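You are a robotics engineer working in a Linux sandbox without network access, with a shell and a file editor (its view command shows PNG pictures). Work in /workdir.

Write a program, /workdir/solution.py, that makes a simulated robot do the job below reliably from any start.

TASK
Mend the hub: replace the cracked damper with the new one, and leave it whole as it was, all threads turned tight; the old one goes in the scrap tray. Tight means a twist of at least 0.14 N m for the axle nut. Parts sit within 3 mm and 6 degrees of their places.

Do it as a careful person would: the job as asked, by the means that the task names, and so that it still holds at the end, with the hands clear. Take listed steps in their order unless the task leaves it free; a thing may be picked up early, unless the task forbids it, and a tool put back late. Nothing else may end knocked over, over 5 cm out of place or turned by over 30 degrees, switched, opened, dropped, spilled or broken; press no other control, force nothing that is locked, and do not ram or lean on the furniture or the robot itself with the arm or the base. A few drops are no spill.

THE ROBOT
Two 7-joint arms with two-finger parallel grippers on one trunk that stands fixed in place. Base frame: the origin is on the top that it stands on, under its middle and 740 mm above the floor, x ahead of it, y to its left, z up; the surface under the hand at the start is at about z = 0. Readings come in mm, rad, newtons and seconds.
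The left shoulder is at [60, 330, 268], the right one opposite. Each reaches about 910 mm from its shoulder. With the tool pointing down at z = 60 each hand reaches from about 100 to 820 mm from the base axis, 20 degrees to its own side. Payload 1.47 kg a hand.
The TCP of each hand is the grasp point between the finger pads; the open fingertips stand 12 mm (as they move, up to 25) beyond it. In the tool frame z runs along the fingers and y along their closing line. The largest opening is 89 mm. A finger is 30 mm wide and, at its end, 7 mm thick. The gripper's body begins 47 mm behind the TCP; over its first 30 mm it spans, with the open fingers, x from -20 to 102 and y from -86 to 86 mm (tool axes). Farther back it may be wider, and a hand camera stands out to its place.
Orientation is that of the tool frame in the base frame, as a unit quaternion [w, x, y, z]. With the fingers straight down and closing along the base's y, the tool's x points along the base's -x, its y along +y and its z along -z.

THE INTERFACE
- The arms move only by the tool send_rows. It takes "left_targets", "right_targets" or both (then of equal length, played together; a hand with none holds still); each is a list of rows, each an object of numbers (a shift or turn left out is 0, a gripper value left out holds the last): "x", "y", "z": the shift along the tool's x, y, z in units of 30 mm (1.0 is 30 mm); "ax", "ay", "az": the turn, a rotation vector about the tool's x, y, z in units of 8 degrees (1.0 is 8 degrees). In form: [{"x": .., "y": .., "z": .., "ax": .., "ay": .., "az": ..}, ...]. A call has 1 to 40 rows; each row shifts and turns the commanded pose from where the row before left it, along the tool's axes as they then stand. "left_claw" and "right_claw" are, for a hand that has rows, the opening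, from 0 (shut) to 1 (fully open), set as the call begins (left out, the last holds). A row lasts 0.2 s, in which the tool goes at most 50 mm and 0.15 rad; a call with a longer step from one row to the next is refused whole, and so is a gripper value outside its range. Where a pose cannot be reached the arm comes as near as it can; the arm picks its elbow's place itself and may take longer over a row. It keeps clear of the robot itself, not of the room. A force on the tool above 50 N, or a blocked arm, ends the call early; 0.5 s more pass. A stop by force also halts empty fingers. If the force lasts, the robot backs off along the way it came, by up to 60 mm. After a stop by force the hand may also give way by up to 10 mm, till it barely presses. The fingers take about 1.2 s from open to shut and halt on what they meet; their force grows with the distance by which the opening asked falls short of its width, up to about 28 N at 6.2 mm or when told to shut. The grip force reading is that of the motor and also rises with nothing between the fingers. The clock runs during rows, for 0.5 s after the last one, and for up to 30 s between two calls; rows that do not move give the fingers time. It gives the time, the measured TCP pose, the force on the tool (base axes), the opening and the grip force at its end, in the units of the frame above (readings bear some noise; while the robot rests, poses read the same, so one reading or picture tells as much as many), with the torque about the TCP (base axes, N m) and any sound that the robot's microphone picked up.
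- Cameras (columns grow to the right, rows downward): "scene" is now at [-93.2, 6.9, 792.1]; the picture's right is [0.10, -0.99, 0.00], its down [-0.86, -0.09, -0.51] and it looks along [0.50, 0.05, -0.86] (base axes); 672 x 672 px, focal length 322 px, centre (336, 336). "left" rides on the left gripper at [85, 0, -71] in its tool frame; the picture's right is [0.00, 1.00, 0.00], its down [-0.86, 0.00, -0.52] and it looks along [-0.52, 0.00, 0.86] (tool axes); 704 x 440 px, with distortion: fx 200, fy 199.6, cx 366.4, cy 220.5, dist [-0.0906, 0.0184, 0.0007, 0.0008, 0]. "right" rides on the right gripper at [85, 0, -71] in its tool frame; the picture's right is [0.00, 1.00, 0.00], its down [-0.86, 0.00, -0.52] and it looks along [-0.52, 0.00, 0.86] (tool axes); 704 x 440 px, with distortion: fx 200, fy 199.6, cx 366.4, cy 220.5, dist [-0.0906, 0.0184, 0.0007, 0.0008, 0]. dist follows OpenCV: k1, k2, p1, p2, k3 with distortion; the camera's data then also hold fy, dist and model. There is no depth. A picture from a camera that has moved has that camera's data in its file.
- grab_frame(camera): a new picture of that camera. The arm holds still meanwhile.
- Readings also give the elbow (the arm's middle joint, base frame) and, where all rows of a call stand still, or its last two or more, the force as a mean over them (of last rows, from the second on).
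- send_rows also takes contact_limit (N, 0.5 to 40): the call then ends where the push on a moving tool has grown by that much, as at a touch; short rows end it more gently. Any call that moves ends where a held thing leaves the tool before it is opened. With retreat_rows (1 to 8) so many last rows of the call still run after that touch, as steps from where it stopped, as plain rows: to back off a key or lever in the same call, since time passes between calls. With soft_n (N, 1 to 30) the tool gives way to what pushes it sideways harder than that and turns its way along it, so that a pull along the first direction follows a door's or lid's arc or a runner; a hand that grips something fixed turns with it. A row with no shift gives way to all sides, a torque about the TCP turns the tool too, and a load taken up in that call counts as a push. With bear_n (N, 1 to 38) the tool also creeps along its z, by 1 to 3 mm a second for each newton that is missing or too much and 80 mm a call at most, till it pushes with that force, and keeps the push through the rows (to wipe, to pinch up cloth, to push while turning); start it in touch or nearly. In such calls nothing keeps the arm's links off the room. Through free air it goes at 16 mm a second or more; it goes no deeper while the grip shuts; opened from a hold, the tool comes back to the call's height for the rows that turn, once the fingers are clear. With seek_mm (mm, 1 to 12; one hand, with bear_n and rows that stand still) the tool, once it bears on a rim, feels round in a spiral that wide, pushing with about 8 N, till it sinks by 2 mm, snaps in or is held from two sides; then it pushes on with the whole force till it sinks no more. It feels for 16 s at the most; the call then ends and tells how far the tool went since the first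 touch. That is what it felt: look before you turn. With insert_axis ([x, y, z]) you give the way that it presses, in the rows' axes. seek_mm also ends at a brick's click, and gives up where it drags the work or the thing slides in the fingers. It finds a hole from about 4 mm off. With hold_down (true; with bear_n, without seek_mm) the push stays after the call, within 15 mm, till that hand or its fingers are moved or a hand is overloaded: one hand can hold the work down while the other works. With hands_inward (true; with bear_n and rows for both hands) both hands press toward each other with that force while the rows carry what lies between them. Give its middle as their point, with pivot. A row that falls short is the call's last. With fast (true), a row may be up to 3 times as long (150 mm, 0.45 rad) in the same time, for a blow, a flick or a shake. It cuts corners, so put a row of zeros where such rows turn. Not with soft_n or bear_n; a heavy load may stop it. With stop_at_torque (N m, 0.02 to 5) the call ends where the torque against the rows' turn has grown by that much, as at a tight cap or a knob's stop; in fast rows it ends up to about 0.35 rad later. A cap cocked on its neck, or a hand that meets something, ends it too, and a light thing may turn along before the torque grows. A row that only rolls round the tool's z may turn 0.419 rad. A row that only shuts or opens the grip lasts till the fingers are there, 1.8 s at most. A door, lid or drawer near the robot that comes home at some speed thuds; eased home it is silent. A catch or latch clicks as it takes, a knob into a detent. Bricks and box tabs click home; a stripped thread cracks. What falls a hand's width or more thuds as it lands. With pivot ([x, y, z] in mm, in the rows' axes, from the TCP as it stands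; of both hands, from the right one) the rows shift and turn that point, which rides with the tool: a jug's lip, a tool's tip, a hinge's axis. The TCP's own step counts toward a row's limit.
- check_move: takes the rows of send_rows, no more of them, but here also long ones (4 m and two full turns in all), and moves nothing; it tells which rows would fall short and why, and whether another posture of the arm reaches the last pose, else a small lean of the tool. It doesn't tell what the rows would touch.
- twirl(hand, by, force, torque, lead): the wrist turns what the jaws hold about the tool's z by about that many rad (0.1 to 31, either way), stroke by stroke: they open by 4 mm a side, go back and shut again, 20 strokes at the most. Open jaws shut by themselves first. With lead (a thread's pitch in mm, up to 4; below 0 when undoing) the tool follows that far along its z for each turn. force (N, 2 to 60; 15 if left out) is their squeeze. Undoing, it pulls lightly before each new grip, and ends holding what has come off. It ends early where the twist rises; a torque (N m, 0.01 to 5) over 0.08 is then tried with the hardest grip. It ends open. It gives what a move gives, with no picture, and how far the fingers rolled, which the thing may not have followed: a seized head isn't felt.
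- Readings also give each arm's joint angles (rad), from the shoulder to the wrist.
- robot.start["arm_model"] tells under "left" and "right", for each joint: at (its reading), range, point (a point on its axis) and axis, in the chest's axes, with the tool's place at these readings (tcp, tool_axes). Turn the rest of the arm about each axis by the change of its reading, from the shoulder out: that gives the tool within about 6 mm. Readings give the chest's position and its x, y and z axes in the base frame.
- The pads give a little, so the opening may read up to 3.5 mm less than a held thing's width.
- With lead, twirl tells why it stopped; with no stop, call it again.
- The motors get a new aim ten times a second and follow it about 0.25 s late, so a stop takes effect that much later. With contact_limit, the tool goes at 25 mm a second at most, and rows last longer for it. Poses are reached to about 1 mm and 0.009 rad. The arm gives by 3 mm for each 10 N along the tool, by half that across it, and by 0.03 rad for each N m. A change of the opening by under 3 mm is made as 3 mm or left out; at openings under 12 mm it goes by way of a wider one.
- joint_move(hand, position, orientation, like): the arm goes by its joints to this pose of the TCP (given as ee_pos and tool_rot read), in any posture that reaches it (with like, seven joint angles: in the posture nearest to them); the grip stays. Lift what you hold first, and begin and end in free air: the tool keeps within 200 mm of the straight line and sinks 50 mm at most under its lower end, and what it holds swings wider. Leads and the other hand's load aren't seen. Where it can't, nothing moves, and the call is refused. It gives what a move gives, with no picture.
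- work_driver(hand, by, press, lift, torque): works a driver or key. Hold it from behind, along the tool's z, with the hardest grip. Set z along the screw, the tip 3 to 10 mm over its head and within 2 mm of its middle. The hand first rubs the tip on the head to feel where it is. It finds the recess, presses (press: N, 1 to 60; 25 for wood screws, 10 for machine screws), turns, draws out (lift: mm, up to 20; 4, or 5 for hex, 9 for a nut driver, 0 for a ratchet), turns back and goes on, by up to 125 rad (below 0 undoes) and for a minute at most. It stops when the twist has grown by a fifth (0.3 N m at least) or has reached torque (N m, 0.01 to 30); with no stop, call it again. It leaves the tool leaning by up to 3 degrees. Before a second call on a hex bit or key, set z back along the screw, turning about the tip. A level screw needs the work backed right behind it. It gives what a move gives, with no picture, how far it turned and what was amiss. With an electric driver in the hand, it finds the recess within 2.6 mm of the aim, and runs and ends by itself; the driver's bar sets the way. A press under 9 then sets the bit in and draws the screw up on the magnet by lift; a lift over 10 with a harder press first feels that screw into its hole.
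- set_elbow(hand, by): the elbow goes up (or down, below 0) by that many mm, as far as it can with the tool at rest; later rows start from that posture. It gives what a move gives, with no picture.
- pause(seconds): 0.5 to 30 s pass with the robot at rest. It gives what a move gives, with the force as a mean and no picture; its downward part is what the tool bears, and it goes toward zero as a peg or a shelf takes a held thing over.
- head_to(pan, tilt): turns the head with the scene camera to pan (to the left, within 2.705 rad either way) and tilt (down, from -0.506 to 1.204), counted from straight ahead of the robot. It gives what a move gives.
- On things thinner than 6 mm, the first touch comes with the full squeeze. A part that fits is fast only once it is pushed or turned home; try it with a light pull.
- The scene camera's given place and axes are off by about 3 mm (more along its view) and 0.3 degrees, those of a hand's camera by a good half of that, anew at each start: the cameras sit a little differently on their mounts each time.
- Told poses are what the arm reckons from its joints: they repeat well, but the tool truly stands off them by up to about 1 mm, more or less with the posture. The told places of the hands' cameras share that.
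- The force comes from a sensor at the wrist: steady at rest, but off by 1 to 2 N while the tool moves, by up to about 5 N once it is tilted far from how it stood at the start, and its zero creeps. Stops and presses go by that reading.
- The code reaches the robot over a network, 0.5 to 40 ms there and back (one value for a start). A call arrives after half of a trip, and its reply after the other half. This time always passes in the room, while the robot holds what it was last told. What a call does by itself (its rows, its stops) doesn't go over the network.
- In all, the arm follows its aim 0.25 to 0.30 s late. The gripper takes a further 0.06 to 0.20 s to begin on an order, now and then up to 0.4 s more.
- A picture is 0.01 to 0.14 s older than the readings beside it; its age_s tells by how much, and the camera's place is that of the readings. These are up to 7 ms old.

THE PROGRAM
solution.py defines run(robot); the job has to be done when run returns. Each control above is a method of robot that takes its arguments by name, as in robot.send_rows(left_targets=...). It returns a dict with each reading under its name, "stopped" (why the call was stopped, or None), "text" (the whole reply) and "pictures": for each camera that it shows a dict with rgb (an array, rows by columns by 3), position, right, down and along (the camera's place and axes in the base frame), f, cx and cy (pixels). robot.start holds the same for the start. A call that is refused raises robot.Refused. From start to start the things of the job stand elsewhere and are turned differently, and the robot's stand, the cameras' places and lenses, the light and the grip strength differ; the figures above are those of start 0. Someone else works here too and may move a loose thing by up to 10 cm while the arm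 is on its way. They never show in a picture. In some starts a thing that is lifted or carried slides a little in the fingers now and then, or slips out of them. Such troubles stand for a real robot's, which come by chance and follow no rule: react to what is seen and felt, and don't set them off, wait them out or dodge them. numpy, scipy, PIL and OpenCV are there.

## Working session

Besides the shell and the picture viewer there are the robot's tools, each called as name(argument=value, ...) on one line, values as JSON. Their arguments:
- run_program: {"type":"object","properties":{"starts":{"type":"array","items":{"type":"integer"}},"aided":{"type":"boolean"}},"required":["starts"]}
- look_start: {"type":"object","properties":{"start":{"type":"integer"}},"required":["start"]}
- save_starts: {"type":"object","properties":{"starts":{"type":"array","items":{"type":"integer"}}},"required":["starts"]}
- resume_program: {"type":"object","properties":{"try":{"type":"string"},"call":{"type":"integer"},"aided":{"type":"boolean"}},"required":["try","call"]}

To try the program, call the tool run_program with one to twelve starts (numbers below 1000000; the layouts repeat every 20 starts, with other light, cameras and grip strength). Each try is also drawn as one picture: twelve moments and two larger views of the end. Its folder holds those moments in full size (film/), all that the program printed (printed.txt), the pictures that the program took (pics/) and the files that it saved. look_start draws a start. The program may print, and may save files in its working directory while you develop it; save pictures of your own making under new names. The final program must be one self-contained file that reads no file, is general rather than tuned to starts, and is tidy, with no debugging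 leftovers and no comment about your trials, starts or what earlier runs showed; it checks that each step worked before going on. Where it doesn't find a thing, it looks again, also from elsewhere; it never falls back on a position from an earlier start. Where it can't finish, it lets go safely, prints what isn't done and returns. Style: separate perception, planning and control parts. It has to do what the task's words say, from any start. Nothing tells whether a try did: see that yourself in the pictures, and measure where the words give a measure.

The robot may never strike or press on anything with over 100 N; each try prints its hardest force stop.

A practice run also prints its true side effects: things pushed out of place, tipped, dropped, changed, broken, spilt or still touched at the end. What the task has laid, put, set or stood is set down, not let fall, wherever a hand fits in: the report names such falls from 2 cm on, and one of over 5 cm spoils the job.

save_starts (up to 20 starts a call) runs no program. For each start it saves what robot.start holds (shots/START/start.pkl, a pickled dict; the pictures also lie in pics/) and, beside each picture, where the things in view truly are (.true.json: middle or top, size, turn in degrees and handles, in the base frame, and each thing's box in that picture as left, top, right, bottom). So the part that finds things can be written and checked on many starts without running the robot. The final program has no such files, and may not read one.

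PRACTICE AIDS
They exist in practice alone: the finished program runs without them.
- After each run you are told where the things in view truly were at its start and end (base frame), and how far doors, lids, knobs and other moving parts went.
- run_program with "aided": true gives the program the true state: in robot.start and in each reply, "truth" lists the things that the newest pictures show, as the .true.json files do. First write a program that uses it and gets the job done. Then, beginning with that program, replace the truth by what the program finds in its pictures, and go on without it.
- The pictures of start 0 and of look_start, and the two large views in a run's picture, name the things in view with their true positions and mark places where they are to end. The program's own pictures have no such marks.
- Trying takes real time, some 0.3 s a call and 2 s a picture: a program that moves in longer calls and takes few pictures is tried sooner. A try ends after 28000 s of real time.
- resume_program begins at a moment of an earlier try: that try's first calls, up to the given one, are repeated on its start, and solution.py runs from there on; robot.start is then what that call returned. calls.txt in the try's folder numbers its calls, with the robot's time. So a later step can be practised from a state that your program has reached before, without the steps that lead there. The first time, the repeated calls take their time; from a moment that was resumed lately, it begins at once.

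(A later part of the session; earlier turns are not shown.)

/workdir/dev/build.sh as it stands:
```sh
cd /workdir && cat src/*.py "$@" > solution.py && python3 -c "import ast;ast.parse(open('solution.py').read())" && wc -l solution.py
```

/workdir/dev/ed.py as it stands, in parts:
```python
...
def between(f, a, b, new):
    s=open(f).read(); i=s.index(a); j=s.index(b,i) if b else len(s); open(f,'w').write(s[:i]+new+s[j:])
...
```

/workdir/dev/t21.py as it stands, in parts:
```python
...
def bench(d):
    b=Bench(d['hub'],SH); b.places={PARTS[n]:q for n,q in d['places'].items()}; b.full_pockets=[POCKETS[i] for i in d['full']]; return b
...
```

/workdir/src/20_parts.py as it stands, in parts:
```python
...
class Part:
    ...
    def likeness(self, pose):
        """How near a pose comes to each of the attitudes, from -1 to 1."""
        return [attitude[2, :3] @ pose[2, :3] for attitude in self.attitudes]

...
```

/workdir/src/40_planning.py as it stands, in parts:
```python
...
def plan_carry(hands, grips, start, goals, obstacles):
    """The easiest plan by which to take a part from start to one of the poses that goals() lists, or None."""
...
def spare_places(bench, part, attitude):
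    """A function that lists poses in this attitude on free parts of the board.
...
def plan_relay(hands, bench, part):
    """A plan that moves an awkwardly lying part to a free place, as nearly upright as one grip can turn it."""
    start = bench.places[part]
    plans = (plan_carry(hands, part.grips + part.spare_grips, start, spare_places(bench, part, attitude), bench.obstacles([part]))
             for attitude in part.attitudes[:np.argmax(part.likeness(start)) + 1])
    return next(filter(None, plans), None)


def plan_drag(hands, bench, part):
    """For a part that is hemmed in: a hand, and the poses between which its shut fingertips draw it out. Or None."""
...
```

```bash
cd /workdir; cat src/60_job.py
```

```text
LOOKOUT = 225.0
TIGHT_TORQUE = 0.25
NUDGES = [upright(x, y, 0, angle) for x, y, angle
          in ((0, 0, 0), (0.8, 0, 0), (-0.8, 0, 1.5), (0, 0, -1.5), (0, 1, 3), (0, -1, -3))]


class Worker:
    """Finds parts, takes them and puts them down. Each skill checks its result, and raises Mishap where it failed."""

    def __init__(self, robot):
        link = Link(robot)
        self.hands = [Hand(link, side) for side in ("right", "left")]
        self.bench = None

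    def attempt(self, action, tries=7):
        """Runs an action till it goes well. After a mishap the hands are emptied and the hub is looked at again."""
        for count in range(tries):
            try:
                if count and self.bench:
                    self.set_down()
                    self.see_hub(self.look_down(self.bench.hub, back=85))
                return action()
            except Mishap as mishap:
                print(f"Mishap: {mishap}.")
                if isinstance(mishap, Slip):
                    self.bench.lose(mishap.part, mishap.pose)
        raise Stuck("too many mishaps")

    # ---- moving about

    def travel(self, hand, goal, opening=None):
        """Takes a hand to a pose, after the other hand has made room."""
        for other in self.hands:
            if other is not hand and not alike(other.pose, other.rest_pose, 20):
                self.fly(other, other.rest_pose)
        self.fly(hand, goal, opening)

    def fly(self, hand, goal, opening=None):
        """Takes a hand to a pose, over all that is in the way."""
        hand.raise_elbow()
        points = np.vstack([hand_points(width) for width in (hand.width, hand.width if opening is None else opening)])
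        if hand.load:
            points, opening = np.vstack([points, apply(hand.load.pose, hand.load.part.shape.corners[::3])]), None
        obstacles = self.bench.obstacles() if self.bench else []
        hand.move(*route(hand, goal, points, obstacles), pace=32.0 if hand.load else 45.0, opening=opening)

    def withdraw(self):
        self.set_down()
        for hand in sorted(self.hands, key=lambda hand: -apart(hand.pose, hand.rest_pose)):
            self.fly(hand, hand.rest_pose)

    # ---- looking

    def survey(self):
        """Finds the hub, and learns from views all round it how each camera sits on its hand and tints what it sees."""
        carrier = self.find_sprocket()
        shoulders = [hand.shoulder for hand in self.hands]
        self.bench = Bench(raised(carrier, -carrier[2, 3]), shoulders)
        for hand in reversed(self.hands):
            views, facing = [], bearing(hand.shoulder, carrier)
            for turned, back, height in ((0, 0, 300), (110, 0, 215), (0, 85, 215), (-110, 0, 215), (0, 0, 215)):
                self.travel(hand, hand_down(*carrier[:2, 3], height, facing + turned) @ shift(-back), FULL_OPENING)
                views.append(hand.look())
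            screens = self.bench.things([CARRIER])
            mount, seen = calibrate(views, carrier, screens)
            if min(match(view, CARRIER.shape, seen, screens) for view in views) < FAIR_MATCH:
                raise Mishap(f"the {hand.side} camera does not show the sprocket clearly")
            if hand is self.hands[-1]:
                carrier = upright(*seen[:2, 3], CARRIER.seat, heading(seen))
                self.bench = Bench(raised(carrier, -CARRIER.seat), shoulders)
            hand.correct(shift(*(carrier - seen)[:3, 3]), mount,
                         np.median([tint(view, CARRIER.shape, seen, screens) + view.cast for view in views], axis=0))

    def find_sprocket(self):
        right, left = self.hands
        for hand, y in ((right, None), (left, None), (right, -130), (right, -330), (left, 100), (left, 300)):
            if y is not None:
                self.travel(hand, hand_down(300, y, 340, bearing(hand.shoulder, shift(300, y))))
            pose = find(hand.look(), CARRIER, shift(330, hand.pose[1, 3] / 2, CARRIER.seat), 330)
            if pose is not None:
                return upright(*pose[:3, 3], wrap(heading(pose), 90))
        raise Stuck("the hub is not to be seen")

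    def look_down(self, target, back=40.0):
        """A view of a place from high above it. A hand with a load keeps the field to itself."""
        loaded = [hand for hand in self.hands if hand.load]
        hand, tool = viewpoint(loaded or self.hands, target, LOOKOUT + 40 * len(loaded), back, self.bench.obstacles())
        self.travel(hand, tool, FULL_OPENING)
        return hand.look()

    def see_hub(self, view, screens=()):
        """Notes where the hub stands, if the view shows it well."""
        bench = self.bench
        hub = hub_pose(view, bench.hub, bench.covered, [*bench.things([HUB, CARRIER] if bench.covered else [HUB]), *screens])
        if hub is not None:
            bench.move_hub(hub)

    def search(self, part):
        """Looks for a missing part from above, first where it was and then all over the board."""
        bench, near, inspected = self.bench, self.bench.missing[part], []
        spots = [bench.board @ shift(x, y) for x in (-30, 170) for y in (-310, -110, 110, 310)]
        for spot in [near, *sorted(spots, key=lambda spot: apart(spot, near))]:
            view = self.look_down(spot, back=-30 if part in bench.disturbed else 40)
            if part in bench.disturbed:
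                pose = self.follow_up(part, suspects(view, part, bench.landings(part, spot), bench.things()), inspected)
            else:
                pose = find(view, part, shift(*spot[:2, 3], BOARD_TOP), 220, bench.things(), count=10)
            if pose is not None:
                return bench.note(part, pose)
        if part in bench.disturbed or not part.grips:
            raise Stuck(f"the {part.name} is not to be seen")
        bench.disturbed.add(part)
        self.search(part)

    def follow_up(self, part, leads, inspected):
        """Looks closely at the first few suspects from three sides, and at no place more than twice. Returns a pose or None."""
        for _ in range(3):
            leads = [lead for lead in leads if sum(apart(other, lead) < 20 for other in inspected) < 2]
            if not leads:
                break
            inspected.append(leads[0])
            hand, tools = close_viewpoints(self.hands, self.bench, part, leads[0])
            views = []
            for tool in tools:
                self.travel(hand, tool, FULL_OPENING)
                views.append(hand.look())
            pose = locate(views, part, leads[0], self.bench.things()) if len(views) > 1 else None
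            if pose is not None:
                return part.plainest(pose)
            leads = [lead for lead in leads if apart(lead, leads[0]) > 20]
        return None

    def see_again(self, view, part, screens=()):
        """Notes where a part now is. Returns how far that is from its last place: infinite if it is missing."""
        bench = self.bench
        seated = bench.seated(bench.places[part])
        if seated:
            self.see_hub(view, screens)
        expected, screens = bench.places[part], [*bench.things([part]), *screens]
        pose = confirm(view, part, expected, screens) if seated else find(view, part, expected, 30, screens, count=4)
        if pose is None:
            bench.lose(part, expected)
            return math.inf
        bench.note(part, pose)
        return gap_between(part, expected, pose)

    # ---- taking

    def bring(self, part, goals, host=None):
        """Takes a part from wherever it is to one of the poses that goals() lists, on or in host."""
        for _ in range(6):
            plan = self.approach(part, goals)
            self.take(part, plan)
            if plan.goals is goals:
                return self.put(plan.hand, goals, host)
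            self.put(plan.hand, plan.goals)
        raise Stuck(f"the {part.name} cannot be set upright")

    def approach(self, part, goals):
        """Brings a hand close over a part that lies still, ready to take it. Returns the plan."""
        bench = self.bench
        for _ in range(8):
            if part in bench.missing:
                self.search(part)
            plan = (plan_carry(self.hands, part.grips, bench.places[part], goals, bench.obstacles([part]))
                    or plan_relay(self.hands, bench, part))
            if plan is None:
                self.drag_out(part)
                continue
            hand = plan.hand
            self.travel(hand, backed(bench.places[part] @ plan.grip.tool, HOVER), plan.grip.opening)
            if self.see_again(hand.look(), part) < 8:
                hand.move(backed(bench.places[part] @ plan.grip.tool, HOVER - 8))
                if self.see_again(hand.look(), part) < 1.5:
                    return plan
        raise Mishap(f"the {part.name} does not stay in its place")

    def drag_out(self, part):
        """Draws a part into the open, with shut fingertips pressed lightly on top of it."""
        plan = plan_drag(self.hands, self.bench, part)
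        if plan is None:
            self.bench.disturb(part)
            raise Mishap(f"there is no room to take the {part.name}")
        hand, start, end = plan
        self.travel(hand, backed(start, HOVER), 0)
        self.bench.disturb(part)
        hand.move(backed(start, 10))
        hand.move(raised(start, -4), pace=3, contact_limit=3)
        hand.move(shift(*(end - start)[:3, 3]) @ hand.aim, pace=5, contact_limit=15)
        hand.move(backed(hand.aim, HOVER))

    def reach_down(self, part, plan):
        """Brings the open fingers round the part. From here on it counts as disturbed, till it is seen at rest again."""
        hand, tool = plan.hand, self.bench.places[part] @ plan.grip.tool
        self.bench.disturb(part)
        hand.move(tool, pace=5, contact_limit=6)
        if np.linalg.norm(step_between(tool, hand.pose)[:3]) > 2.5:
            hand.setbacks.append(tool)
            hand.move(backed(tool, HOVER))
            raise Mishap(f"the fingers met something on the way down to the {part.name}")

    def take(self, part, plan):
        hand, grip, start = plan.hand, plan.grip, self.bench.places[part]
        self.reach_down(part, plan)
        if part is NUT and self.bench.on_axle(start):
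            self.unscrew(hand)
            held = inverse(grip.tool)
        else:
            hand.set_opening(0)
            held = inverse(hand.pose) @ start
            held[1, 3] = inverse(grip.tool)[1, 3]
        if not -4 < hand.width - grip.width < 6:
            hand.setbacks.append(hand.pose)
            hand.let_go(grip.opening)
            raise Mishap(f"the fingers did not close well on the {part.name}")
        hand.load = Load(part, grip, held)
        hand.move(raised(hand.aim, self.bench.clearance(part, start) + 12), pace=8)

    # ---- putting

    def put(self, hand, goals, host=None):
        """Sets the held part down at one of the poses that goals() lists. Unless it may have toppled, looks that it is there."""
        bench, part, grip = self.bench, hand.load.part, hand.load.grip
        for nudge in NUDGES:
            goal = self.line_up(hand, goals, host)
            if self.lower(hand, goal @ nudge):
                break
        else:
            raise Mishap(f"the {part.name} does not go into its place")
        bench.lose(part, goal)
        hand.let_go(grip.opening)
        if not grip.slack:
            bench.note(part, goal)
            if self.see_again(hand.look(), part) > 10:
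                bench.disturb(part)
                raise Mishap(f"the {part.name} does not lie as it was put")
            bench.disturbed.discard(part)

    def set_down(self):
        """Lays what the hands hold on a free place, just as it hangs."""
        for hand in self.hands:
            if hand.load:
                load = hand.load
                load.grip, hanging = replace(load.grip, slack=SLACK), hand.pose @ load.pose
                self.put(hand, spare_places(self.bench, load.part, shift(*-hanging[:3, 3]) @ hanging))

    def line_up(self, hand, goals, host):
        """Brings the held part over its easiest goal, and looks at both again. Returns the goal."""
        bench, load = self.bench, hand.load
        for _ in range(5):
            if host in bench.missing:
                self.search(host)
            cost, goal = easiest_goal(hand, load.grip, hand.pose, load.pose, goals(), bench.obstacles())
            if cost == math.inf:
                raise Mishap(f"the {load.part.name} cannot be put down as it is held")
            self.travel(hand, raised(goal, bench.clearance(load.part, goal) + 16 + load.grip.slack) @ inverse(load.pose))
            if load.grip.slack:
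                return goal
            view = hand.look()
            held = held_pose(view, load.part, hand.pose, load.pose, bench.things())
            load.pose = load.pose if held is None else held
            screens = [(load.part.shape, hand.pose @ load.pose)]
            if bench.seated(goal):
                self.see_hub(view, screens)
            if host is None or self.see_again(view, host, screens) < 5:
                return min(goals(), key=lambda pose: np.linalg.norm(step_between(goal, pose)))
        raise Mishap(f"the {host.name} does not stay in its place")

    def lower(self, hand, goal):
        """Lowers the held part till it touches. Returns whether it is home; if not, it is lifted again."""
        bench, load = self.bench, hand.load
        tool = goal @ inverse(load.pose)
        clear = raised(tool, bench.clearance(load.part, goal) + 6 + load.grip.slack)
        hand.move(clear)
        hand.move(raised(tool, -8), pace=3, contact_limit=load.part.weight + 4)
        for _ in range(3):
            if bench.on_axle(goal) and hand.pose[2, 3] > tool[2, 3] + 2:
                hand.seek()
        if hand.pose[2, 3] < tool[2, 3] + (4 if bench.seated(goal) else 10 + load.grip.slack):
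            return True
        hand.move(raised(hand.aim, clear[2, 3] + 10 - hand.aim[2, 3]), pace=8)
        return False

    # ---- the nut

    def square_up(self, hand):
        """With open fingers: back onto the axle's line, and round by whole flats to give the wrist room."""
        hand.set_opening(NUT.grips[0].opening)
        hand.move([hand_down(*self.bench.hub[:2, 3], hand.pose[2, 3], heading(hand.pose) - share * 60 * round(hand.twist / 60))
                   for share in (0.5, 1.0)])

    def unscrew(self, hand):
        for _ in range(8):
            if "come off" in hand.twirl(-12.0, 1.0):
                return
            self.square_up(hand)
        hand.let_go(NUT.grips[0].opening)
        raise Mishap("the nut does not come off")

    def screw_down(self, hand):
        """Turns the nut on. Returns whether its twist rose to the tight torque."""
        for _ in range(5):
            if "torque asked" in hand.twirl(14.0, TIGHT_TORQUE):
                return True
            self.square_up(hand)
        return False


class Repair(Worker):
    """The steps of the job. Each may be begun again after a mishap."""

    def __init__(self, robot):
        super().__init__(robot)
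        self.pocket = None

    def steps(self):
        return [("find the hub", self.survey),
                *((f"take off the {part.name}", partial(self.park, part)) for part in (NUT, WASHER, COLLAR, CARRIER)),
                ("find the cracked damper", self.find_cracked),
                ("put the cracked damper in the tray", self.scrap),
                ("fit the new damper", self.fit_damper),
                *((f"refit the {part.name}", partial(self.refit, part)) for part in (CARRIER, COLLAR, WASHER)),
                ("refit and tighten the axle nut", self.tighten),
                ("check that the cracked damper is still in the tray", self.check_tray)]

    def park(self, part):
        bench = self.bench
        if part is WASHER:
            self.bring(part, lambda: all_round(raised(bench.places[REST], REST.height)), host=REST)
        else:
            self.bring(part, lambda: all_round(bench.free_spot(part, PARKING[part]), 360 if part is CARRIER else 30))

    def find_cracked(self):
        bench = self.bench
        for back in (85, 40, 120):
            view = self.look_down(bench.hub, back)
            self.see_hub(view)
            self.pocket = cracked_pocket(view, bench.hub)
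            if self.pocket is not None:
                bench.full_pockets = [pocket for pocket in POCKETS if pocket is not self.pocket]
                return bench.note(OLD_DAMPER, bench.hub @ self.pocket)
        raise Stuck("no damper looks cracked")

    def scrap(self):
        bench = self.bench
        for part in (NEW_DAMPER, TRAY):
            if part in bench.missing:
                self.search(part)
        self.bring(OLD_DAMPER, lambda: [bench.places[TRAY] @ upright(0, 0, TRAY_FLOOR, angle) for angle in (90, 270)], host=TRAY)

    def fit_damper(self):
        self.bring(NEW_DAMPER, lambda: [self.bench.hub @ self.pocket])

    def refit(self, part):
        self.bring(part, lambda: all_round(self.bench.seat(part), 90 if part is CARRIER else 30))

    def tighten(self):
        bench = self.bench
        self.bring(NUT, lambda: all_round(raised(bench.hub, THREAD_START)))
        plan = self.approach(NUT, lambda: [bench.places[NUT]])
        hand = plan.hand
        self.reach_down(NUT, plan)
        tight = self.screw_down(hand) and hand.pose[2, 3] < (bench.seat(NUT) @ plan.grip.tool)[2, 3] + 3.5
        hand.let_go(plan.grip.opening)
        bench.note(NUT, bench.seat(NUT))
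        if not tight or self.see_again(hand.look(), NUT) == math.inf:
            bench.disturb(NUT)
            raise Mishap("the nut has not come tight on its seat")

    def check_tray(self):
        bench = self.bench
        if OLD_DAMPER in bench.missing or self.see_again(self.look_down(bench.places[OLD_DAMPER]), OLD_DAMPER) > 10:
            bench.disturb(OLD_DAMPER)
            bench.lose(TRAY, bench.last_seen(TRAY))
            self.scrap()


def run(robot):
    repair = Repair(robot)
    steps = [*repair.steps(), ("take the hands away", repair.withdraw)]
    try:
        while steps:
            repair.attempt(steps[0][1])
            steps.pop(0)
    except Stuck as trouble:
        print(f"Stopped: {trouble}. Not done: {'; '.join(name for name, _ in steps)}.")
        with suppress(Stuck):
            repair.attempt(repair.withdraw, tries=3)
```

```bash
cd /workdir; cat src/30_vision.py
```

```text
# ======================================================================================
# Perception
# ======================================================================================

GOOD_MATCH, FAIR_MATCH = 0.42, 0.3


def edge_tensor(image):
    """For each pixel the edge energy, and its two parts by doubled direction."""
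    across, down = (cv2.Scharr(image, -1, dx, 1 - dx) / 32 for dx in (1, 0))
    xx, yy, xy = (across * across).sum(2), (down * down).sum(2), (across * down).sum(2)
    return np.dstack([xx + yy, xx - yy, 2 * xy])


class View:
    """A picture with its camera, and the edge strength in it by direction."""

    def __init__(self, picture, bias=np.eye(4), mount=np.eye(4), screens=(), cast=(0.0, 0.0)):
        self.rgb = np.asarray(picture["rgb"])[:, :, :3].astype(np.float32)
        left, _, right = np.linalg.svd(np.column_stack([picture[k] for k in ("right", "down", "along")]))
        self.told = shift(*picture["position"])
        self.told[:3, :3] = left @ right
        self.pose = bias @ self.told @ mount
        self.focal = np.array([picture["f"], picture.get("fy", picture["f"])], float)
        self.middle = np.array([picture["cx"], picture["cy"]], float) - 0.5
        self.distortion = np.array(picture.get("dist", np.zeros(5)), float)
        self.screens, self.cast = list(screens), cast
        self.tone = cv2.GaussianBlur(np.sqrt(self.rgb + 4.0), (0, 0), 0.7)
        self.tensor = edge_tensor(self.tone)
        self.grain = float(np.median(self.tensor[..., 0]))
        self.open = np.pad(np.ones(np.subtract(self.rgb.shape[:2], 6), np.float32), 3)

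    @property
    def eye(self):
        return self.pose[:3, 3]

    def project(self, points, pose=None):
        pose = self.pose if pose is None else pose
        seen = (np.asarray(points, float) - pose[:3, 3]) @ pose[:3, :3]
        depth = np.maximum(seen[..., 2], 1e-3)
        x, y = np.clip(seen[..., 0] / depth, -4, 4), np.clip(seen[..., 1] / depth, -4, 4)
        k1, k2, p1, p2, k3 = self.distortion
        r2 = x * x + y * y
        gain = 1 + r2 * (k1 + r2 * (k2 + r2 * k3))
        bent = np.stack([x * gain + 2 * p1 * x * y + p2 * (r2 + 2 * x * x),
                         y * gain + p1 * (r2 + 2 * y * y) + 2 * p2 * x * y], axis=-1)
        return bent * self.focal + self.middle

    def inside(self, pixels, border=3):
        height, width = self.rgb.shape[:2]
        return ((pixels > border) & (pixels < (width - 1 - border, height - 1 - border))).all(axis=-1)

    def outline(self, shape, pose, screens=()):
        """The visible edge points of a shape (own frame), their pixels and their normals in the picture."""
        points, tangents = shape.edges(pose, self.eye, [*self.screens, *screens])
        pixels = self.project(apply(pose, points))
        along = self.project(apply(pose, points + 0.2 * tangents)) - pixels
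        length = np.linalg.norm(along, axis=1)
        keep = self.inside(pixels) & (length > 0.3 * np.median(length) if len(length) else True)
        normals = along[keep, ::-1] * (1, -1) / length[keep, None]
        return points[keep], pixels[keep], normals

    def without(self, things):
        """A copy in which the edges of known things are blanked out."""
        view, drawn = copy(self), np.zeros_like(self.open)
        for shape, pose in things:
            others = [thing for thing in things if thing[1] is not pose]
            _, pixels, normals = self.outline(shape, pose, others)
            for a, b in zip(*(np.round(pixels + step * normals[:, ::-1] * (1, -1)).astype(int).tolist() for step in (-1.5, 1.5))):
                cv2.line(drawn, a, b, 1.0, 2)
        view.open = self.open * (1 - drawn)
        view.tensor = self.tensor * view.open[..., None]
        return view


def sample(image, pixels):
    """Bilinear samples of an image at a rows x columns x 2 array of pixels."""
    pixels = pixels.astype(np.float32)
    return cv2.remap(image, pixels[..., 0], pixels[..., 1], cv2.INTER_LINEAR)


def agreement(view, pixels, normals):
    """From -1 to 1: how clearly an edge with the given normal runs through each pixel."""
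    total, even, odd = np.moveaxis(sample(view.tensor, pixels), -1, 0)
    nx, ny = normals[..., 0], normals[..., 1]
    return (even * (nx * nx - ny * ny) + odd * 2 * nx * ny) / (total + 4 * view.grain + 0.01)


def match(view, shape, pose, screens=()):
    """How well a shape at a pose explains the picture's edges; less where little of it is in view."""
    _, pixels, normals = view.outline(shape, pose, screens)
    if len(pixels) < 15:
        return 0.0
    share = len(pixels) / len(shape.edges(pose, view.eye)[0])
    return float(agreement(view, pixels[None], normals).mean()) * min(1.0, math.sqrt(share / 0.4))


def nearest_edges(view, pixels, normals, reach):
    """For each pixel the distance along its normal to the likeliest edge, and a weight for it."""
    steps = np.linspace(-reach - 1, reach + 1, 41)
    line = pixels[:, None] + normals[:, None] * steps[None, :, None]
    total, even, odd = np.moveaxis(sample(view.tensor, line), -1, 0)
    nx, ny = normals[:, :1], normals[:, 1:]
    strength = np.sqrt(np.maximum(total + even * (nx * nx - ny * ny) + odd * 2 * nx * ny, 0) / 2)
    peak = np.zeros_like(strength)
    peak[:, 1:-1] = (strength[:, 1:-1] >= strength[:, :-2]) & (strength[:, 1:-1] > strength[:, 2:])
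    merit = peak * np.maximum(agreement(view, line, normals[:, None]), 0) * np.sqrt(strength)
    best = (merit * np.exp(-(steps / reach) ** 2)).argmax(axis=1)
    crest = np.maximum(strength - 0.6 * strength[np.arange(len(best)), best, None], 0)
    crest *= np.abs(steps - steps[best, None]) < 1.3
    distance = (crest * steps).sum(1) / (crest.sum(1) + 1e-9)
    found = pixels + normals * distance[:, None]
    weight = np.maximum(agreement(view, found[None], normals)[0], 0) * (merit.max(axis=1) > 0)
    return distance, weight


def refine(scene, spread, reaches=(4.0, 3.0, 2.0, 1.5, 1.5)):
    """Fit numbers, each expected within its spread of 0, so that the scene's edges meet the pictures'.

    scene(numbers) lists (view, camera pose, shape, shape pose, screens). Returns the numbers.
    """
    spread = np.asarray(spread, float)
    numbers = np.zeros(len(spread))
    for reach in reaches:
        ties = []
        for view, camera, shape, pose, screens in scene(numbers):
            view.pose = camera
            points, pixels, normals = view.outline(shape, pose, screens)
            distance, weight = nearest_edges(view, pixels, normals, reach) if len(points) else (np.zeros(0),) * 2
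            ties.append((points, normals, (pixels * normals).sum(1) + distance, weight))

        def misses(trial):
            return np.concatenate([(view.project(apply(pose, points), camera) * normals).sum(1) - goal
                                   for (view, camera, _, pose, _), (points, normals, goal, _)
                                   in zip(scene(trial), ties)])

        trust = np.concatenate([tie[3] for tie in ties])
        miss = misses(numbers)
        slopes = np.column_stack([(misses(numbers + 0.01 * unit) - miss) / 0.01 for unit in np.eye(len(spread))])
        step = np.zeros(len(spread))
        for _ in range(4):
            weight = trust / (1 + ((miss + slopes @ step) / (0.35 * reach)) ** 2)
            step = -np.linalg.solve(slopes.T @ (slopes * weight[:, None]) + np.diag(spread ** -2.0),
                                    slopes.T @ (miss * weight) + numbers / spread ** 2)
        numbers = numbers + step
    return numbers


def fit(views, shape, pose, screens=(), spread=(4, 4, 0.3, 0.01, 0.01, 6), **options):
    """The pose near the given one that suits the views best. spread: how far it may shift and turn, in base axes."""
    cameras = [view.pose for view in views]

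    def moved(step):
        return shift(*pose[:3, 3]) @ small_move(step) @ shift(*-pose[:3, 3]) @ pose

    return moved(refine(lambda step: [(view, camera, shape, moved(step), screens)
                                      for view, camera in zip(views, cameras)], spread, **options))


class Overhead:
    """A picture redrawn as seen from straight above, on a level square round a point."""

    def __init__(self, view, middle, half, size, detail):
        self.eye, self.middle = view.eye, middle
        self.cell = max(0.9 * np.linalg.norm(view.eye - middle) / view.focal[0], size / detail)
        self.rim = math.ceil(1.7 * size / self.cell)
        self.span = self.rim + math.ceil(half / self.cell)
        steps = np.arange(-self.span, self.span + 1) * self.cell
        pixels = view.project(middle + block(steps, steps, [0]).reshape(len(steps), -1, 3).swapaxes(0, 1))
        tensor = edge_tensor(sample(view.tone, pixels))
        slopes = tensor[..., 1:] / (tensor[..., :1] + 6 * view.grain + 0.02) * sample(view.open, pixels)[..., None]
        self.planes = cv2.split(cv2.GaussianBlur(slopes.astype(np.float32), (0, 0), 0.8))

    def cells(self, points):
        """Where points show, counted from the middle."""
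        sight = points - self.eye
        return (self.eye[:2] + sight[..., :2] * (self.middle[2] - self.eye[2]) / sight[..., 2:] - self.middle[:2]) / self.cell

    def scores(self, shape, pose):
        """How well the shape's outline suits the picture when it is slid to each cell."""
        points, tangents = shape.edges(pose, self.eye)
        places = self.cells(apply(pose, points))
        along = self.cells(apply(pose, points + 0.2 * tangents)) - places
        doubled, length = 2 * np.arctan2(along[:, 0], -along[:, 1]), np.linalg.norm(along, axis=1)
        column, row = np.clip(np.round(places).astype(int).T + self.rim, 0, 2 * self.rim)
        kernels = np.zeros((2, 2 * self.rim + 1, 2 * self.rim + 1), np.float32)
        for kernel, weights in zip(kernels, (np.cos(doubled), np.sin(doubled))):
            np.add.at(kernel, (row, column), weights * length / length.sum())
        return sum(cv2.filter2D(plane, -1, kernel) for plane, kernel in zip(self.planes, kernels))


def sightings(views, shape, poses, half, rise, detail):
    """Scores and poses where the views show a shape in one of the poses, shifted by up to half across and rise up."""
    seen = apply(poses[0], shape.edges(poses[0], views[0].eye)[0])
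    middle = np.r_[np.mean([apply(pose, shape.corners.mean(axis=0)) for pose in poses], axis=0)[:2], np.median(seen[:, 2])]
    size = np.linalg.norm(seen - middle, axis=1).max()
    plans = [Overhead(view, middle, half + rise, size, detail) for view in views]
    cell = min(plan.cell for plan in plans)
    across, up = (np.arange(-round(far / step), round(far / step) + 1) * step for far, step in ((half, cell), (rise, 2 * cell)))
    shifts = block(across, across, up).reshape(len(across), -1, 3)
    lookups = [plan.cells(middle + shifts) + plan.span for plan in plans]
    scores = np.array([np.mean([sample(plan.scores(shape, pose), lookup) for plan, lookup in zip(plans, lookups)], axis=0)
                       for pose in poses])
    best = scores.max(axis=0)
    return [(best[row, column], shift(*shifts[row, column]) @ poses[scores[:, row, column].argmax()])
            for row, column in np.argwhere((best >= maximum_filter(best, (7, 7 * len(up)))) & (best > 0.12))]


def likeliest(found, count):
    return [pose for _, pose in sorted(found, key=lambda entry: -entry[0])[:count]]


def guesses(view, shape, poses, half, detail=35):
    """Sightings within half of the given poses. Wide fields are cut into tiles, as the slant of view changes."""
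    tiles = math.ceil(half / (45 if detail > 20 else 60))
    offsets = (2 * np.arange(tiles) + 1 - tiles) * half / tiles
    return [entry for offset in block(offsets, offsets, [0]) if view.inside(view.project(poses[0][:3, 3] + offset), -20)
            for entry in sightings([view], shape, [shift(*offset) @ pose for pose in poses], half / tiles, 0, detail)]


def possible(view, part, found, things, count):
    """The likeliest of some sightings, well apart, that have the part's colour and are neither in known things nor behind them."""
    poses = []
    for pose in likeliest(found, 400):
        if (len(poses) < count and all(np.linalg.norm(part.middle(pose) - part.middle(other)) > 8 for other in poses)
                and len(view.outline(part.shape, pose, things)[0]) > 0.35 * len(part.shape.edges(pose, view.eye)[0]) > 0
                and not clashes(part, pose, things) and has_colour(view, part, pose, things)):
            poses.append(pose)
    return poses


def colours_on(view, shape, pose, screens):
    points = view.outline(shape, pose, screens)[0]
    return sample(view.rgb, view.project(apply(pose, 0.8 * points + 0.2 * shape.corners.mean(axis=0)))[None])[0]


def tint(view, shape, pose, screens=()):
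    """The logarithms of red over green and of green over blue on a thing, less the camera's cast."""
    colours = np.log(colours_on(view, shape, pose, screens) + 3.0)
    return np.median(colours[:, :2] - colours[:, 1:], axis=0) - view.cast


def has_colour(view, part, pose, screens=()):
    """Whether the thing at a pose has the part's colour. Brass may be bleached by glare."""
    red, yellow = tint(view, part.shape, pose, screens)
    glare = (colours_on(view, part.shape, pose, screens).max(axis=1) > 225).mean() > 0.25
    return {"red": red > 0.45, "brass": yellow - red > (-0.02 if glare else 0.16), "tan": 0.14 < red + yellow < 0.65,
            "black": red + yellow < 0.14, "steel": red + yellow < 0.4}[part.colour]


def contrast(view, part, pose):
    """From 0 to 0.4: how much a part at this pose would stand out in colour from most of what is round it."""
    pixels = view.project(apply(pose, part.shape.corners))
    oval = ring(1, 0, 16)[:, :2] @ np.linalg.cholesky(np.cov(pixels.T) + np.eye(2) / 10).T
    colours = np.log(sample(view.rgb, pixels.mean(axis=0) + np.multiply.outer((0.3, 0.7, 2.1), oval)) + 6.0)
    steps = colours[2] - np.median(colours[:2], axis=(0, 1))
    return min(np.percentile(np.linalg.norm(1.4 * steps - 1.2 * steps.mean(axis=1, keepdims=True), axis=1), 25), 0.4)


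def merit(views, part, pose, screens):
    """How well views bear out a part at a pose; 0 if what lies there has another colour."""
    scores = [match(view, part.shape, pose, screens) for view in views]
    best = views[np.argmax(scores)]
    return float(np.mean(scores)) if max(scores) > 0 and has_colour(best, part, pose, screens) else 0.0


def best_of(views, part, poses, screens, least):
    """Of some poses the one that the views bear out best, or None if they bear out none."""
    score, pose = max([(merit(views, part, pose, screens), pose) for pose in poses], key=lambda entry: entry[0], default=(0, None))
    return pose if score > least else None


def clashes(part, pose, things):
    """Whether a part at this pose would stick in one of the things."""
    points = apply(pose, part.shape.points[::4])
    return any(shape.holds(apply(inverse(place), points), 2.0).mean() > 0.2 for shape, place in things)


def looks(part, pose, step):
    """A pose turned about the vertical in steps, through all the different looks that this gives the part."""
    period = part.period if abs(pose[2, 2]) > 0.99 else 360
    middle = shift(*part.middle(pose))
    return [middle @ turn("z", angle) @ inverse(middle) @ pose for angle in np.arange(0, period, step)] if period else [pose]


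def sought(part):
    """The shape to slide over a picture: of the carrier only its round boss."""
    return BOSS if part is CARRIER else part.shape


def settle(views, part, seed, screens, **options):
    """A part's pose, fitted from a sighting."""
    if part is CARRIER:
        boss = fit(views, BOSS, seed, screens, **options)
        seed = max((boss @ turn("z", angle) for angle in np.arange(-45, 45, 1.5)),
                   key=lambda pose: sum(match(view, CARRIER.shape, pose, screens) for view in views))
    return fit(views, part.shape, seed, screens, **options)


def find(view, part, centre, half, screens=(), count=4):
    """The pose of a part that lies like centre and within half of it, or None if the view shows none."""
    found = guesses(view, sought(part), looks(part, centre, 90 if part is CARRIER else min(18, 230 / part.radius)), half)
    seeds = [centre, *possible(view, part, found, screens, count)]
    return best_of([view], part, [settle([view], part, seed, screens) for seed in seeds], screens, GOOD_MATCH)


def suspects(view, part, fields, things):
    """Where a view may show a fallen part, the likeliest first. A field is a level pose, its half width and attitudes."""
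    view = view.without(things)
    found = [(score + contrast(view, part, pose), pose) for centre, half, attitudes in fields for attitude in attitudes
             for score, pose in guesses(view, sought(part), looks(part, centre @ part.resting(attitude), coarse_step(part)), half, 16)
             if score > 0.22]
    poses = [settle([view], part, seed, things, spread=(4, 4, 2, 4, 4, 6), reaches=(5, 4, 3, 2, 1.5))
             for seed in possible(view, part, found, things, 24)]
    rated = [(merit([view], part, pose, things) + contrast(view, part, pose), pose) for pose in poses]
    return likeliest([entry for entry in rated if entry[0] > 0.58], len(rated))


def coarse_step(part):
    return 90 if part is CARRIER else min(24, 550 / part.radius)


def locate(views, part, suspect, things):
    """The pose of a part that lies or leans in any way near a suspect, from close views; None if they show none."""
    views, middle = [view.without(things) for view in views], part.middle(suspect)

    def best(attitudes, give, favour):
        found = []
        for attitude in attitudes:
            poses = looks(part, shift(*middle - part.middle(attitude)) @ attitude, coarse_step(part))
            found += sorted(sightings(views, sought(part), poses, 25, 20, 16), key=lambda entry: -entry[0])[:1]
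        poses = [settle(views, part, seed, things, spread=(3, 3, 3, give, give, 6), reaches=(7, 6, 5, 4, 3, 2, 1.5))
                 for seed in likeliest([entry for entry in found if not clashes(part, entry[1], things)], 6)]
        return [(merit(views, part, pose, things) + favour, pose) for pose in poses if not clashes(part, pose, things)]

    rated = best(part.attitudes, 0.01, 0.03) + best(part.leanings(), 10, 0.0)
    return next(iter(likeliest([entry for entry in rated if entry[0] > 0.47], 1)), None)


def confirm(view, part, seat, screens):
    """The pose of a part that its seat holds in place, or None if the view does not show it there."""
    turns = range(-30, 30, 10) if part is NUT else [0]
    spread = (0.1, 0.1, 0.1, 0.01, 0.01, 6 if part is NUT else 0.3)
    poses = [fit([view], part.shape, seat @ turn("z", angle), screens, spread) for angle in turns]
    return best_of([view], part, poses, screens, FAIR_MATCH)


def calibrate(views, carrier, screens):
    """From views of the sprocket all round: the camera's error on its mount, and the sprocket's pose."""
    def scene(numbers):
        return [(view, shift(*numbers[10 + 3 * i:13 + 3 * i]) @ view.told @ small_move(numbers[:6]),
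                 CARRIER.shape, carrier @ upright(*numbers[6:10]), screens) for i, view in enumerate(views)]

    numbers = refine(scene, [2, 2, 2, 0.2, 0.2, 0.2, 5, 5, 0.3, 2] + [0.1] * 3 * len(views), (5, 4, 3, 2, 1.5, 1.5))
    return small_move(numbers[:6]), carrier @ upright(*numbers[6:10])


def held_pose(view, part, tool, held, screens):
    """A part's pose in the tool frame, or None. It may have slid or swung in the fingers, but that needs clear evidence."""
    expected = tool @ held
    cases = [(abs(angle) / 300, spun(expected, angle), (1, 1, 0.1, 0.1, 0.1, 1.5)) for angle in (0, -4, 4)]
    cases += [(0.06, raised(expected, -slide), (1, 1, 3, 0.2, 0.2, 1.5)) for slide in (-4, 3, 6, 9, 12)]
    cases += [(0.2, tool @ shift(*held[:3, 3]) @ turn("y", swing) @ shift(*-held[:3, 3]) @ held, (1.5, 1.5, 3, 4, 4, 1.5))
              for swing in (-24, -12, 0, 12, 24)]
    fits = [(doubt, fit([view], part.shape, seed, screens, spread)) for doubt, seed, spread in cases]
    pose = likeliest([(match(view, part.shape, pose, screens) - doubt, pose) for doubt, pose in fits], 1)[0]
    return inverse(tool) @ pose if match(view, part.shape, pose, screens) > FAIR_MATCH else None


def hub_pose(view, hub, covered, screens):
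    """The hub's pose near the given one, or None. When it is covered, its sprocket stands in for it."""
    shape, height = (CARRIER.shape, CARRIER.seat) if covered else (HUB, 0.0)
    pose = fit([view], shape, raised(hub, height), screens, (3, 3, 0.1, 0.01, 0.01, 2))
    if match(view, shape, pose, screens) < GOOD_MATCH:
        seeds = likeliest(guesses(view, shape, [spun(raised(hub, height), angle) for angle in (0, -3, 3)], 25), 1)
        pose = fit([view], shape, (*seeds, pose)[0], screens, (3, 3, 0.1, 0.01, 0.01, 2))
    if match(view, shape, pose, screens) < GOOD_MATCH:
        return None
    return upright(*pose[:2, 3], 0.0, heading(hub if covered else pose))


def cracked_pocket(view, hub):
    """The pocket (hub frame) whose damper is tan and not black, or None if none stands out."""
    warmth = [tint(view, NEW_DAMPER.shape, hub @ pocket, [(HUB, hub)]).sum() for pocket in POCKETS]
    order = np.argsort(warmth)
    return POCKETS[order[-1]] if warmth[order[-1]] - warmth[order[-2]] > 0.2 else None
```

```bash
cd /workdir; cat dev/t24.py; cat dev/ed.py; cat dev/rec.sh; ls dev; ls runs | tail -30
```

```text
exec(open('/workdir/dev/t21.py').read().split("if __name__")[0])
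class H:
    def __init__(s,side,y): s.side=side; s.shoulder=np.array([60,y,268.]); s.setbacks=[]
hands=[H('right',-330),H('left',330)]
def case(seed):
    rng=np.random.default_rng(seed); hub=upright(rng.choice([234,284]),rng.choice([-55,-105,-155,-205]),0); b=Bench(hub,SH)
    part=[NUT,COLLAR,WASHER,OLD_DAMPER,NEW_DAMPER][seed%5]
    b.note(TRAY,hub@upright(88,330,12,90*0)); b.note(NEW_DAMPER,hub@upright(rng.uniform(-60,90),rng.uniform(130,205),12,rng.uniform(0,360)))
    for q in (NUT,WASHER,COLLAR,CARRIER):
        if q is part: break
        b.places[q]=raised(b.places[REST],7) if q is WASHER else b.free_spot(q,PARKING[q])
    if 'damper' in part.name: b.full_pockets=POCKETS[1:]
    b.places.pop(part,None)
    end={NUT:(160,-45),COLLAR:(160,15),WASHER:(48,-332),OLD_DAMPER:(88,330),NEW_DAMPER:(20,170)}[part]
    for _ in range(200):
        xy=np.array(end)*rng.uniform(0,1)+rng.normal(0,60,2); att=part.attitudes[rng.integers(len(part.attitudes))]
        if part is NUT and att is NUT.attitudes[2]: continue
        onb=BOARD_X[0]<xy[0]<BOARD_X[1] and abs(xy[1])<400
        z=12 if onb else 0
        if np.abs(xy).max()<79: z=(CARRIER.seat+SPROCKET_TOP if b.covered else 112) if np.linalg.norm(xy)<(72 if b.covered else 60) else BLOCK_TOP
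        pose=hub@upright(*xy,z,rng.uniform(0,360))@part.resting(att)@turn('z',(part.period or 1)*rng.integers(360))
        pts=apply(pose,part.shape.points)
        if not any(s.holds(apply(inverse(q),pts),0.3).any() for s,q in b.things()) and min(o.distances(pts).min() for o in b.surroundings[2:])>0 and (onb and b.surroundings[0].distances(pts).max()<15 or b.surroundings[0].distances(pts).min()>0): break
    pose=part.plainest(pose); b.places[part]=pose; t0=time.time()
    goals={NUT:lambda:all_round(b.free_spot(NUT,PARKING[NUT])),COLLAR:lambda:all_round(b.free_spot(COLLAR,PARKING[COLLAR])),WASHER:lambda:all_round(raised(b.places[REST],7)),
           OLD_DAMPER:lambda:[b.places[TRAY]@upright(0,0,4,a) for a in (90,270)],NEW_DAMPER:lambda:[hub@POCKETS[0]]}[part]
    chain=[]; first=pose
    for k in range(6):
        pl=plan_carry(hands,part.grips,b.places[part],goals,b.obstacles([part]))
        if pl: chain.append('ok'); break
        pl=plan_relay(hands,b,part)
        if not pl:
            dr=plan_drag(hands,b,part)
            if not dr: chain.append('NONE'); break
            chain.append('drag'); q=shift(*(dr[2]-dr[1])[:3,3])@b.places[part]
            if z==BLOCK_TOP and np.abs((q-hub)[:2,3]).max()>80: q=raised(q,-22.5); z=12
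            b.places[part]=q; continue
        c,g=easiest_goal(pl.hand,pl.grip,b.places[part]@pl.grip.tool,inverse(pl.grip.tool),pl.goals(),b.obstacles([part]))
        if part is NUT and abs(g[2,0])>.9: g=g@turn('z',30)
        b.places[part]=part.plainest(g); chain.append(int(np.argmax(part.likeness(g))))
    return part.name,hub[:2,3],xy.round(),z,int(np.argmax(part.likeness(first))),chain,round(time.time()-t0,1)
if __name__=='__main__':
    from multiprocessing import Pool
    with Pool(2) as P: R=P.map(case,range(int(sys.argv[1])),5)
    for n in PARTS:
        r=[x for x in R if x[0]==n]
        if r: print(n,sum(x[5][-1]=='ok' for x in r),len(r),'max t',max(x[6] for x in r),'mean relays',round(np.mean([len(x[5])-1 for x in r]),1))
    for x in sorted(R,key=lambda x:x[0]):
        if x[5][-1]!='ok' or 'drag' in x[5]: print(*x)
import os; os.chdir('/workdir')
def sub(f, a, b, n=1):
    s=open(f).read(); assert s.count(a)>=1, (f,a); assert n!=1 or s.count(a)==1,(f,a,s.count(a)); open(f,'w').write(s.replace(a,b))
def between(f, a, b, new):
    s=open(f).read(); i=s.index(a); j=s.index(b,i) if b else len(s); open(f,'w').write(s[:i]+new+s[j:])
g,p,v,l,c,j,d=['src/10_geometry.py','src/20_parts.py','src/30_vision.py','src/40_planning.py','src/50_control.py','src/60_job.py','dev/debug.py']
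grep -E "FORCED|PRINT|locate|suspects" runs/$1/log.txt | grep -v slipped | sed -E "s/PRINT Mishap: /!! /; s/Not done.*//; s/ +/ /g; s/sprocket //; s/axle //; s/(locate|suspects) [a-z ]*([0-9(N])/\1 \2/" | cut -c1-${2:-170}
base.py
build.sh
debug.py
debug_rec.py
drop.py
e1.py
e10.py
e11.py
e12.py
e2.py
e3.py
e4.py
e5.py
e6.py
e7.py
e8.py
e9.py
ed.py
mont.py
pv.py
rec.sh
sh.sh
shapes0.py
show.sh
t1.py
t10.py
t11.py
t12.py
t13.py
t14.py
t15.py
t16.py
t17.py
t18.py
t19.py
t2.py
t20.py
t21.py
t22.py
t23.py
t24.py
t3.py
t4.py
t5.py
t6.py
t7.py
t8.py
t9.py
vis.py
014_start1
015_start6
016_start6
017_start6
018_start12
018_start3
019_start12
019_start13
019_start14
019_start15
019_start16
019_start17
019_start18
019_start19
019_start20
019_start21
019_start22
019_start23
020_start24
020_start25
020_start26
020_start27
020_start28
020_start29
020_start30
020_start31
020_start32
020_start33
020_start34
020_start35
```

```bash
cd /workdir; cp -r src /tmp/src_020b; python3 - <<'E'
exec(open('/workdir/dev/ed.py').read())
between(l,'def plan_relay(','def plan_drag(','''def plan_relay(hands, bench, part):
    """A plan that moves an awkwardly lying part to a free place, or None.

    It is turned as nearly upright as one grip allows. If none can turn it, it goes to where one can.
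    """
    start, grips, obstacles = bench.places[part], part.grips + part.spare_grips, bench.obstacles([part])
    rank = np.argmax(part.likeness(start))

    def righting(pose):
        plans = (plan_carry(hands, grips, pose, spare_places(bench, part, attitude), obstacles) for attitude in part.attitudes[:rank])
        return next(filter(None, plans), None)

    def moving():
        places = [pose for pose in spare_places(bench, part, part.attitudes[rank])() if rank == 0 or righting(pose)]
        return plan_carry(hands, grips, start, lambda: places, obstacles) if places else None

    return righting(start) or moving()


''')
E
sh dev/build.sh; head -30 dev/t21.py; time python3 dev/t24.py 600
```

```text
1571 solution.py
import os
os.environ['OMP_NUM_THREADS']=os.environ['OPENBLAS_NUM_THREADS']='1'
exec(open('/workdir/dev/pv.py').read()); cv2.setNumThreads(1)
PARTS={p.name:p for p in (NUT,WASHER,COLLAR,CARRIER,NEW_DAMPER,OLD_DAMPER,TRAY,REST)}
TN={'axle nut':'axle nut','washer':'axle washer','collar':'axle collar','sprocket carrier':'sprocket carrier','new damper':'damper','cracked damper':'cracked damper'}
SH=[np.array([60,-330,268.]),np.array([60,330,268.])]
def bench(d):
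    b=Bench(d['hub'],SH); b.places={PARTS[n]:q for n,q in d['places'].items()}; b.full_pockets=[POCKETS[i] for i in d['full']]; return b
def truth(vs,part,b):
    for v in vs:
        for t in v.truth:
            if t['name']==TN[part.name] and not (part is NEW_DAMPER and any(np.linalg.norm(NEW_DAMPER.middle(b.hub@q)-t['centre'])<4 for q in b.full_pockets)): return t
def job(f):
    d=pickle.load(open(f,'rb')); run=f.split('/')[-2]; part=PARTS[d['part']]; b=bench(d['bench']); t0=time.time()
    if 'fields' in d:
        v=rv(run,d['view']); t=truth([v],part,b)
        if t is None or (part is CARRIER and t['tilt']>90 and len(CARRIER.attitudes)==1): return None
        s=suspects(v,part,b.landings(part,d['fields'][0][0]),b.things())
        e=[np.linalg.norm((part.middle(p)-t['centre'])[:2]) for p in s]; ok=bool(e) and e[0]<25
        return ok,f"{run[2:3]}_{run[9:]} v{d['view']} {part.name[:9]} true {t['centre']} t{t['tilt']} far {np.linalg.norm(d['fields'][0][0][:2,3]-t['centre'][:2]):.0f} err {[round(x) for x in e[:5]]} m {[(round(merit([v.without(b.things())],part,p,b.things()),2),round(float(contrast(v,part,p)),2)) for p in s[:3]]}",time.time()-t0,part.name
    vs=[rv(run,n) for n in d['views']]; t=truth(vs,part,b); p=locate(vs,part,d['suspect'],b.things())
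    near=t is not None and np.linalg.norm((part.middle(d['suspect'])-t['centre'])[:2])<30
    if p is None: ok=not near; txt='None'
    else:
        e=np.linalg.norm(part.middle(p)-t['centre']) if t else 99; dt=abs(tilt(p)-t['tilt']) if t else 99
        if part in (WASHER,COLLAR) and t: dt=min(dt,abs(180-tilt(p)-t['tilt']))
        ok=e<3 and dt<6; txt=f"{part.middle(p).round()} t{tilt(p):.0f} e {e:.1f} m {merit(vs,part,p,b.things()):.2f}"
    return ok,f"{run[2:3]}_{run[9:]} v{d['views'][-1]} {part.name[:9]} true {t and t['centre']} t{t and t['tilt']} near {near} -> {txt}",time.time()-t0,part.name
if __name__=='__main__':
    from multiprocessing import Pool
Still running in the background as job /tmp/bash_jobs.1000/1701df39b1dd (pid 5992).
```

```bash
cat /tmp/bash_jobs.1000/1701df39b1dd/stdout | tail -40; cat /tmp/bash_jobs.1000/1701df39b1dd/stderr
```

```text
        v=rv(run,d['view']); t=truth([v],part,b)
        if t is None or (part is CARRIER and t['tilt']>90 and len(CARRIER.attitudes)==1): return None
        s=suspects(v,part,b.landings(part,d['fields'][0][0]),b.things())
        e=[np.linalg.norm((part.middle(p)-t['centre'])[:2]) for p in s]; ok=bool(e) and e[0]<25
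        return ok,f"{run[2:3]}_{run[9:]} v{d['view']} {part.name[:9]} true {t['centre']} t{t['tilt']} far {np.linalg.norm(d['fields'][0][0][:2,3]-t['centre'][:2]):.0f} err {[round(x) for x in e[:5]]} m {[(round(merit([v.without(b.things())],part,p,b.things()),2),round(float(contrast(v,part,p)),2)) for p in s[:3]]}",time.time()-t0,part.name
    vs=[rv(run,n) for n in d['views']]; t=truth(vs,part,b); p=locate(vs,part,d['suspect'],b.things())
    near=t is not None and np.linalg.norm((part.middle(d['suspect'])-t['centre'])[:2])<30
    if p is None: ok=not near; txt='None'
    else:
        e=np.linalg.norm(part.middle(p)-t['centre']) if t else 99; dt=abs(tilt(p)-t['tilt']) if t else 99
        if part in (WASHER,COLLAR) and t: dt=min(dt,abs(180-tilt(p)-t['tilt']))
        ok=e<3 and dt<6; txt=f"{part.middle(p).round()} t{tilt(p):.0f} e {e:.1f} m {merit(vs,part,p,b.things()):.2f}"
    return ok,f"{run[2:3]}_{run[9:]} v{d['views'][-1]} {part.name[:9]} true {t and t['centre']} t{t and t['tilt']} near {near} -> {txt}",time.time()-t0,part.name
if __name__=='__main__':
    from multiprocessing import Pool
axle nut 120 120 max t 88.3 mean relays 1.4
washer 120 120 max t 0.4 mean relays 0.1
collar 119 120 max t 11.0 mean relays 0.9
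new damper 120 120 max t 46.8 mean relays 1.3
cracked damper 120 120 max t 10.1 mean relays 1.3
axle nut [ 234. -155.] [ 212. -110.] 12 0 ['drag', 'ok'] 0.2
axle nut [ 284. -105.] [ 92. -24.] 12 1 ['drag', 0, 'ok'] 4.7
collar [ 234. -155.] [231.   6.] 0 0 ['drag', 'drag', 'drag', 'drag', 'drag', 'drag'] 1.8
collar [ 234. -105.] [235.  -1.] 0 0 ['drag', 0, 'ok'] 1.0
collar [234. -55.] [-21.  93.] 12 1 ['drag', 1, 0, 'ok'] 11.0
collar [ 284. -205.] [58. 68.] 12 1 ['drag', 0, 'ok'] 5.2
collar [ 234. -205.] [94. 78.] 12 1 ['drag', 0, 'ok'] 4.2
cracked damper [ 234. -205.] [43. 95.] 12 3 ['drag', 2, 0, 'ok'] 5.5
washer [ 284. -155.] [-45. -96.] 12 0 ['drag', 'ok'] 0.2
washer [ 284. -105.] [-74. -96.] 12 0 ['drag', 'ok'] 0.2
washer [ 284. -155.] [-36. -98.] 12 0 ['drag', 'ok'] 0.3
washer [ 234. -155.] [ 68. -57.] 12 0 ['drag', 'ok'] 0.2
washer [ 234. -105.] [105. -47.] 12 0 ['drag', 'ok'] 0.2
washer [ 234. -155.] [ -78. -182.] 12 0 ['drag', 'ok'] 0.1
washer [234. -55.] [ -71. -353.] 12 0 ['drag', 'ok'] 0.4
washer [ 284. -205.] [113.  21.] 12 0 ['drag', 'ok'] 0.2
washer [ 234. -205.] [95. 50.] 12 0 ['drag', 'ok'] 0.4
washer [ 234. -155.] [  65. -103.] 12 0 ['drag', 'ok'] 0.3
washer [ 234. -105.] [-103.  -92.] 0 0 ['drag', 0, 'ok'] 0.4
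washer [ 284. -155.] [ 62. -75.] 12 0 ['drag', 'ok'] 0.2

real	12m58.145s
user	25m21.462s
sys	0m17.679s
```

```bash
cd /workdir; sh dev/build.sh dev/debug.py
```

```text
1683 solution.py
```

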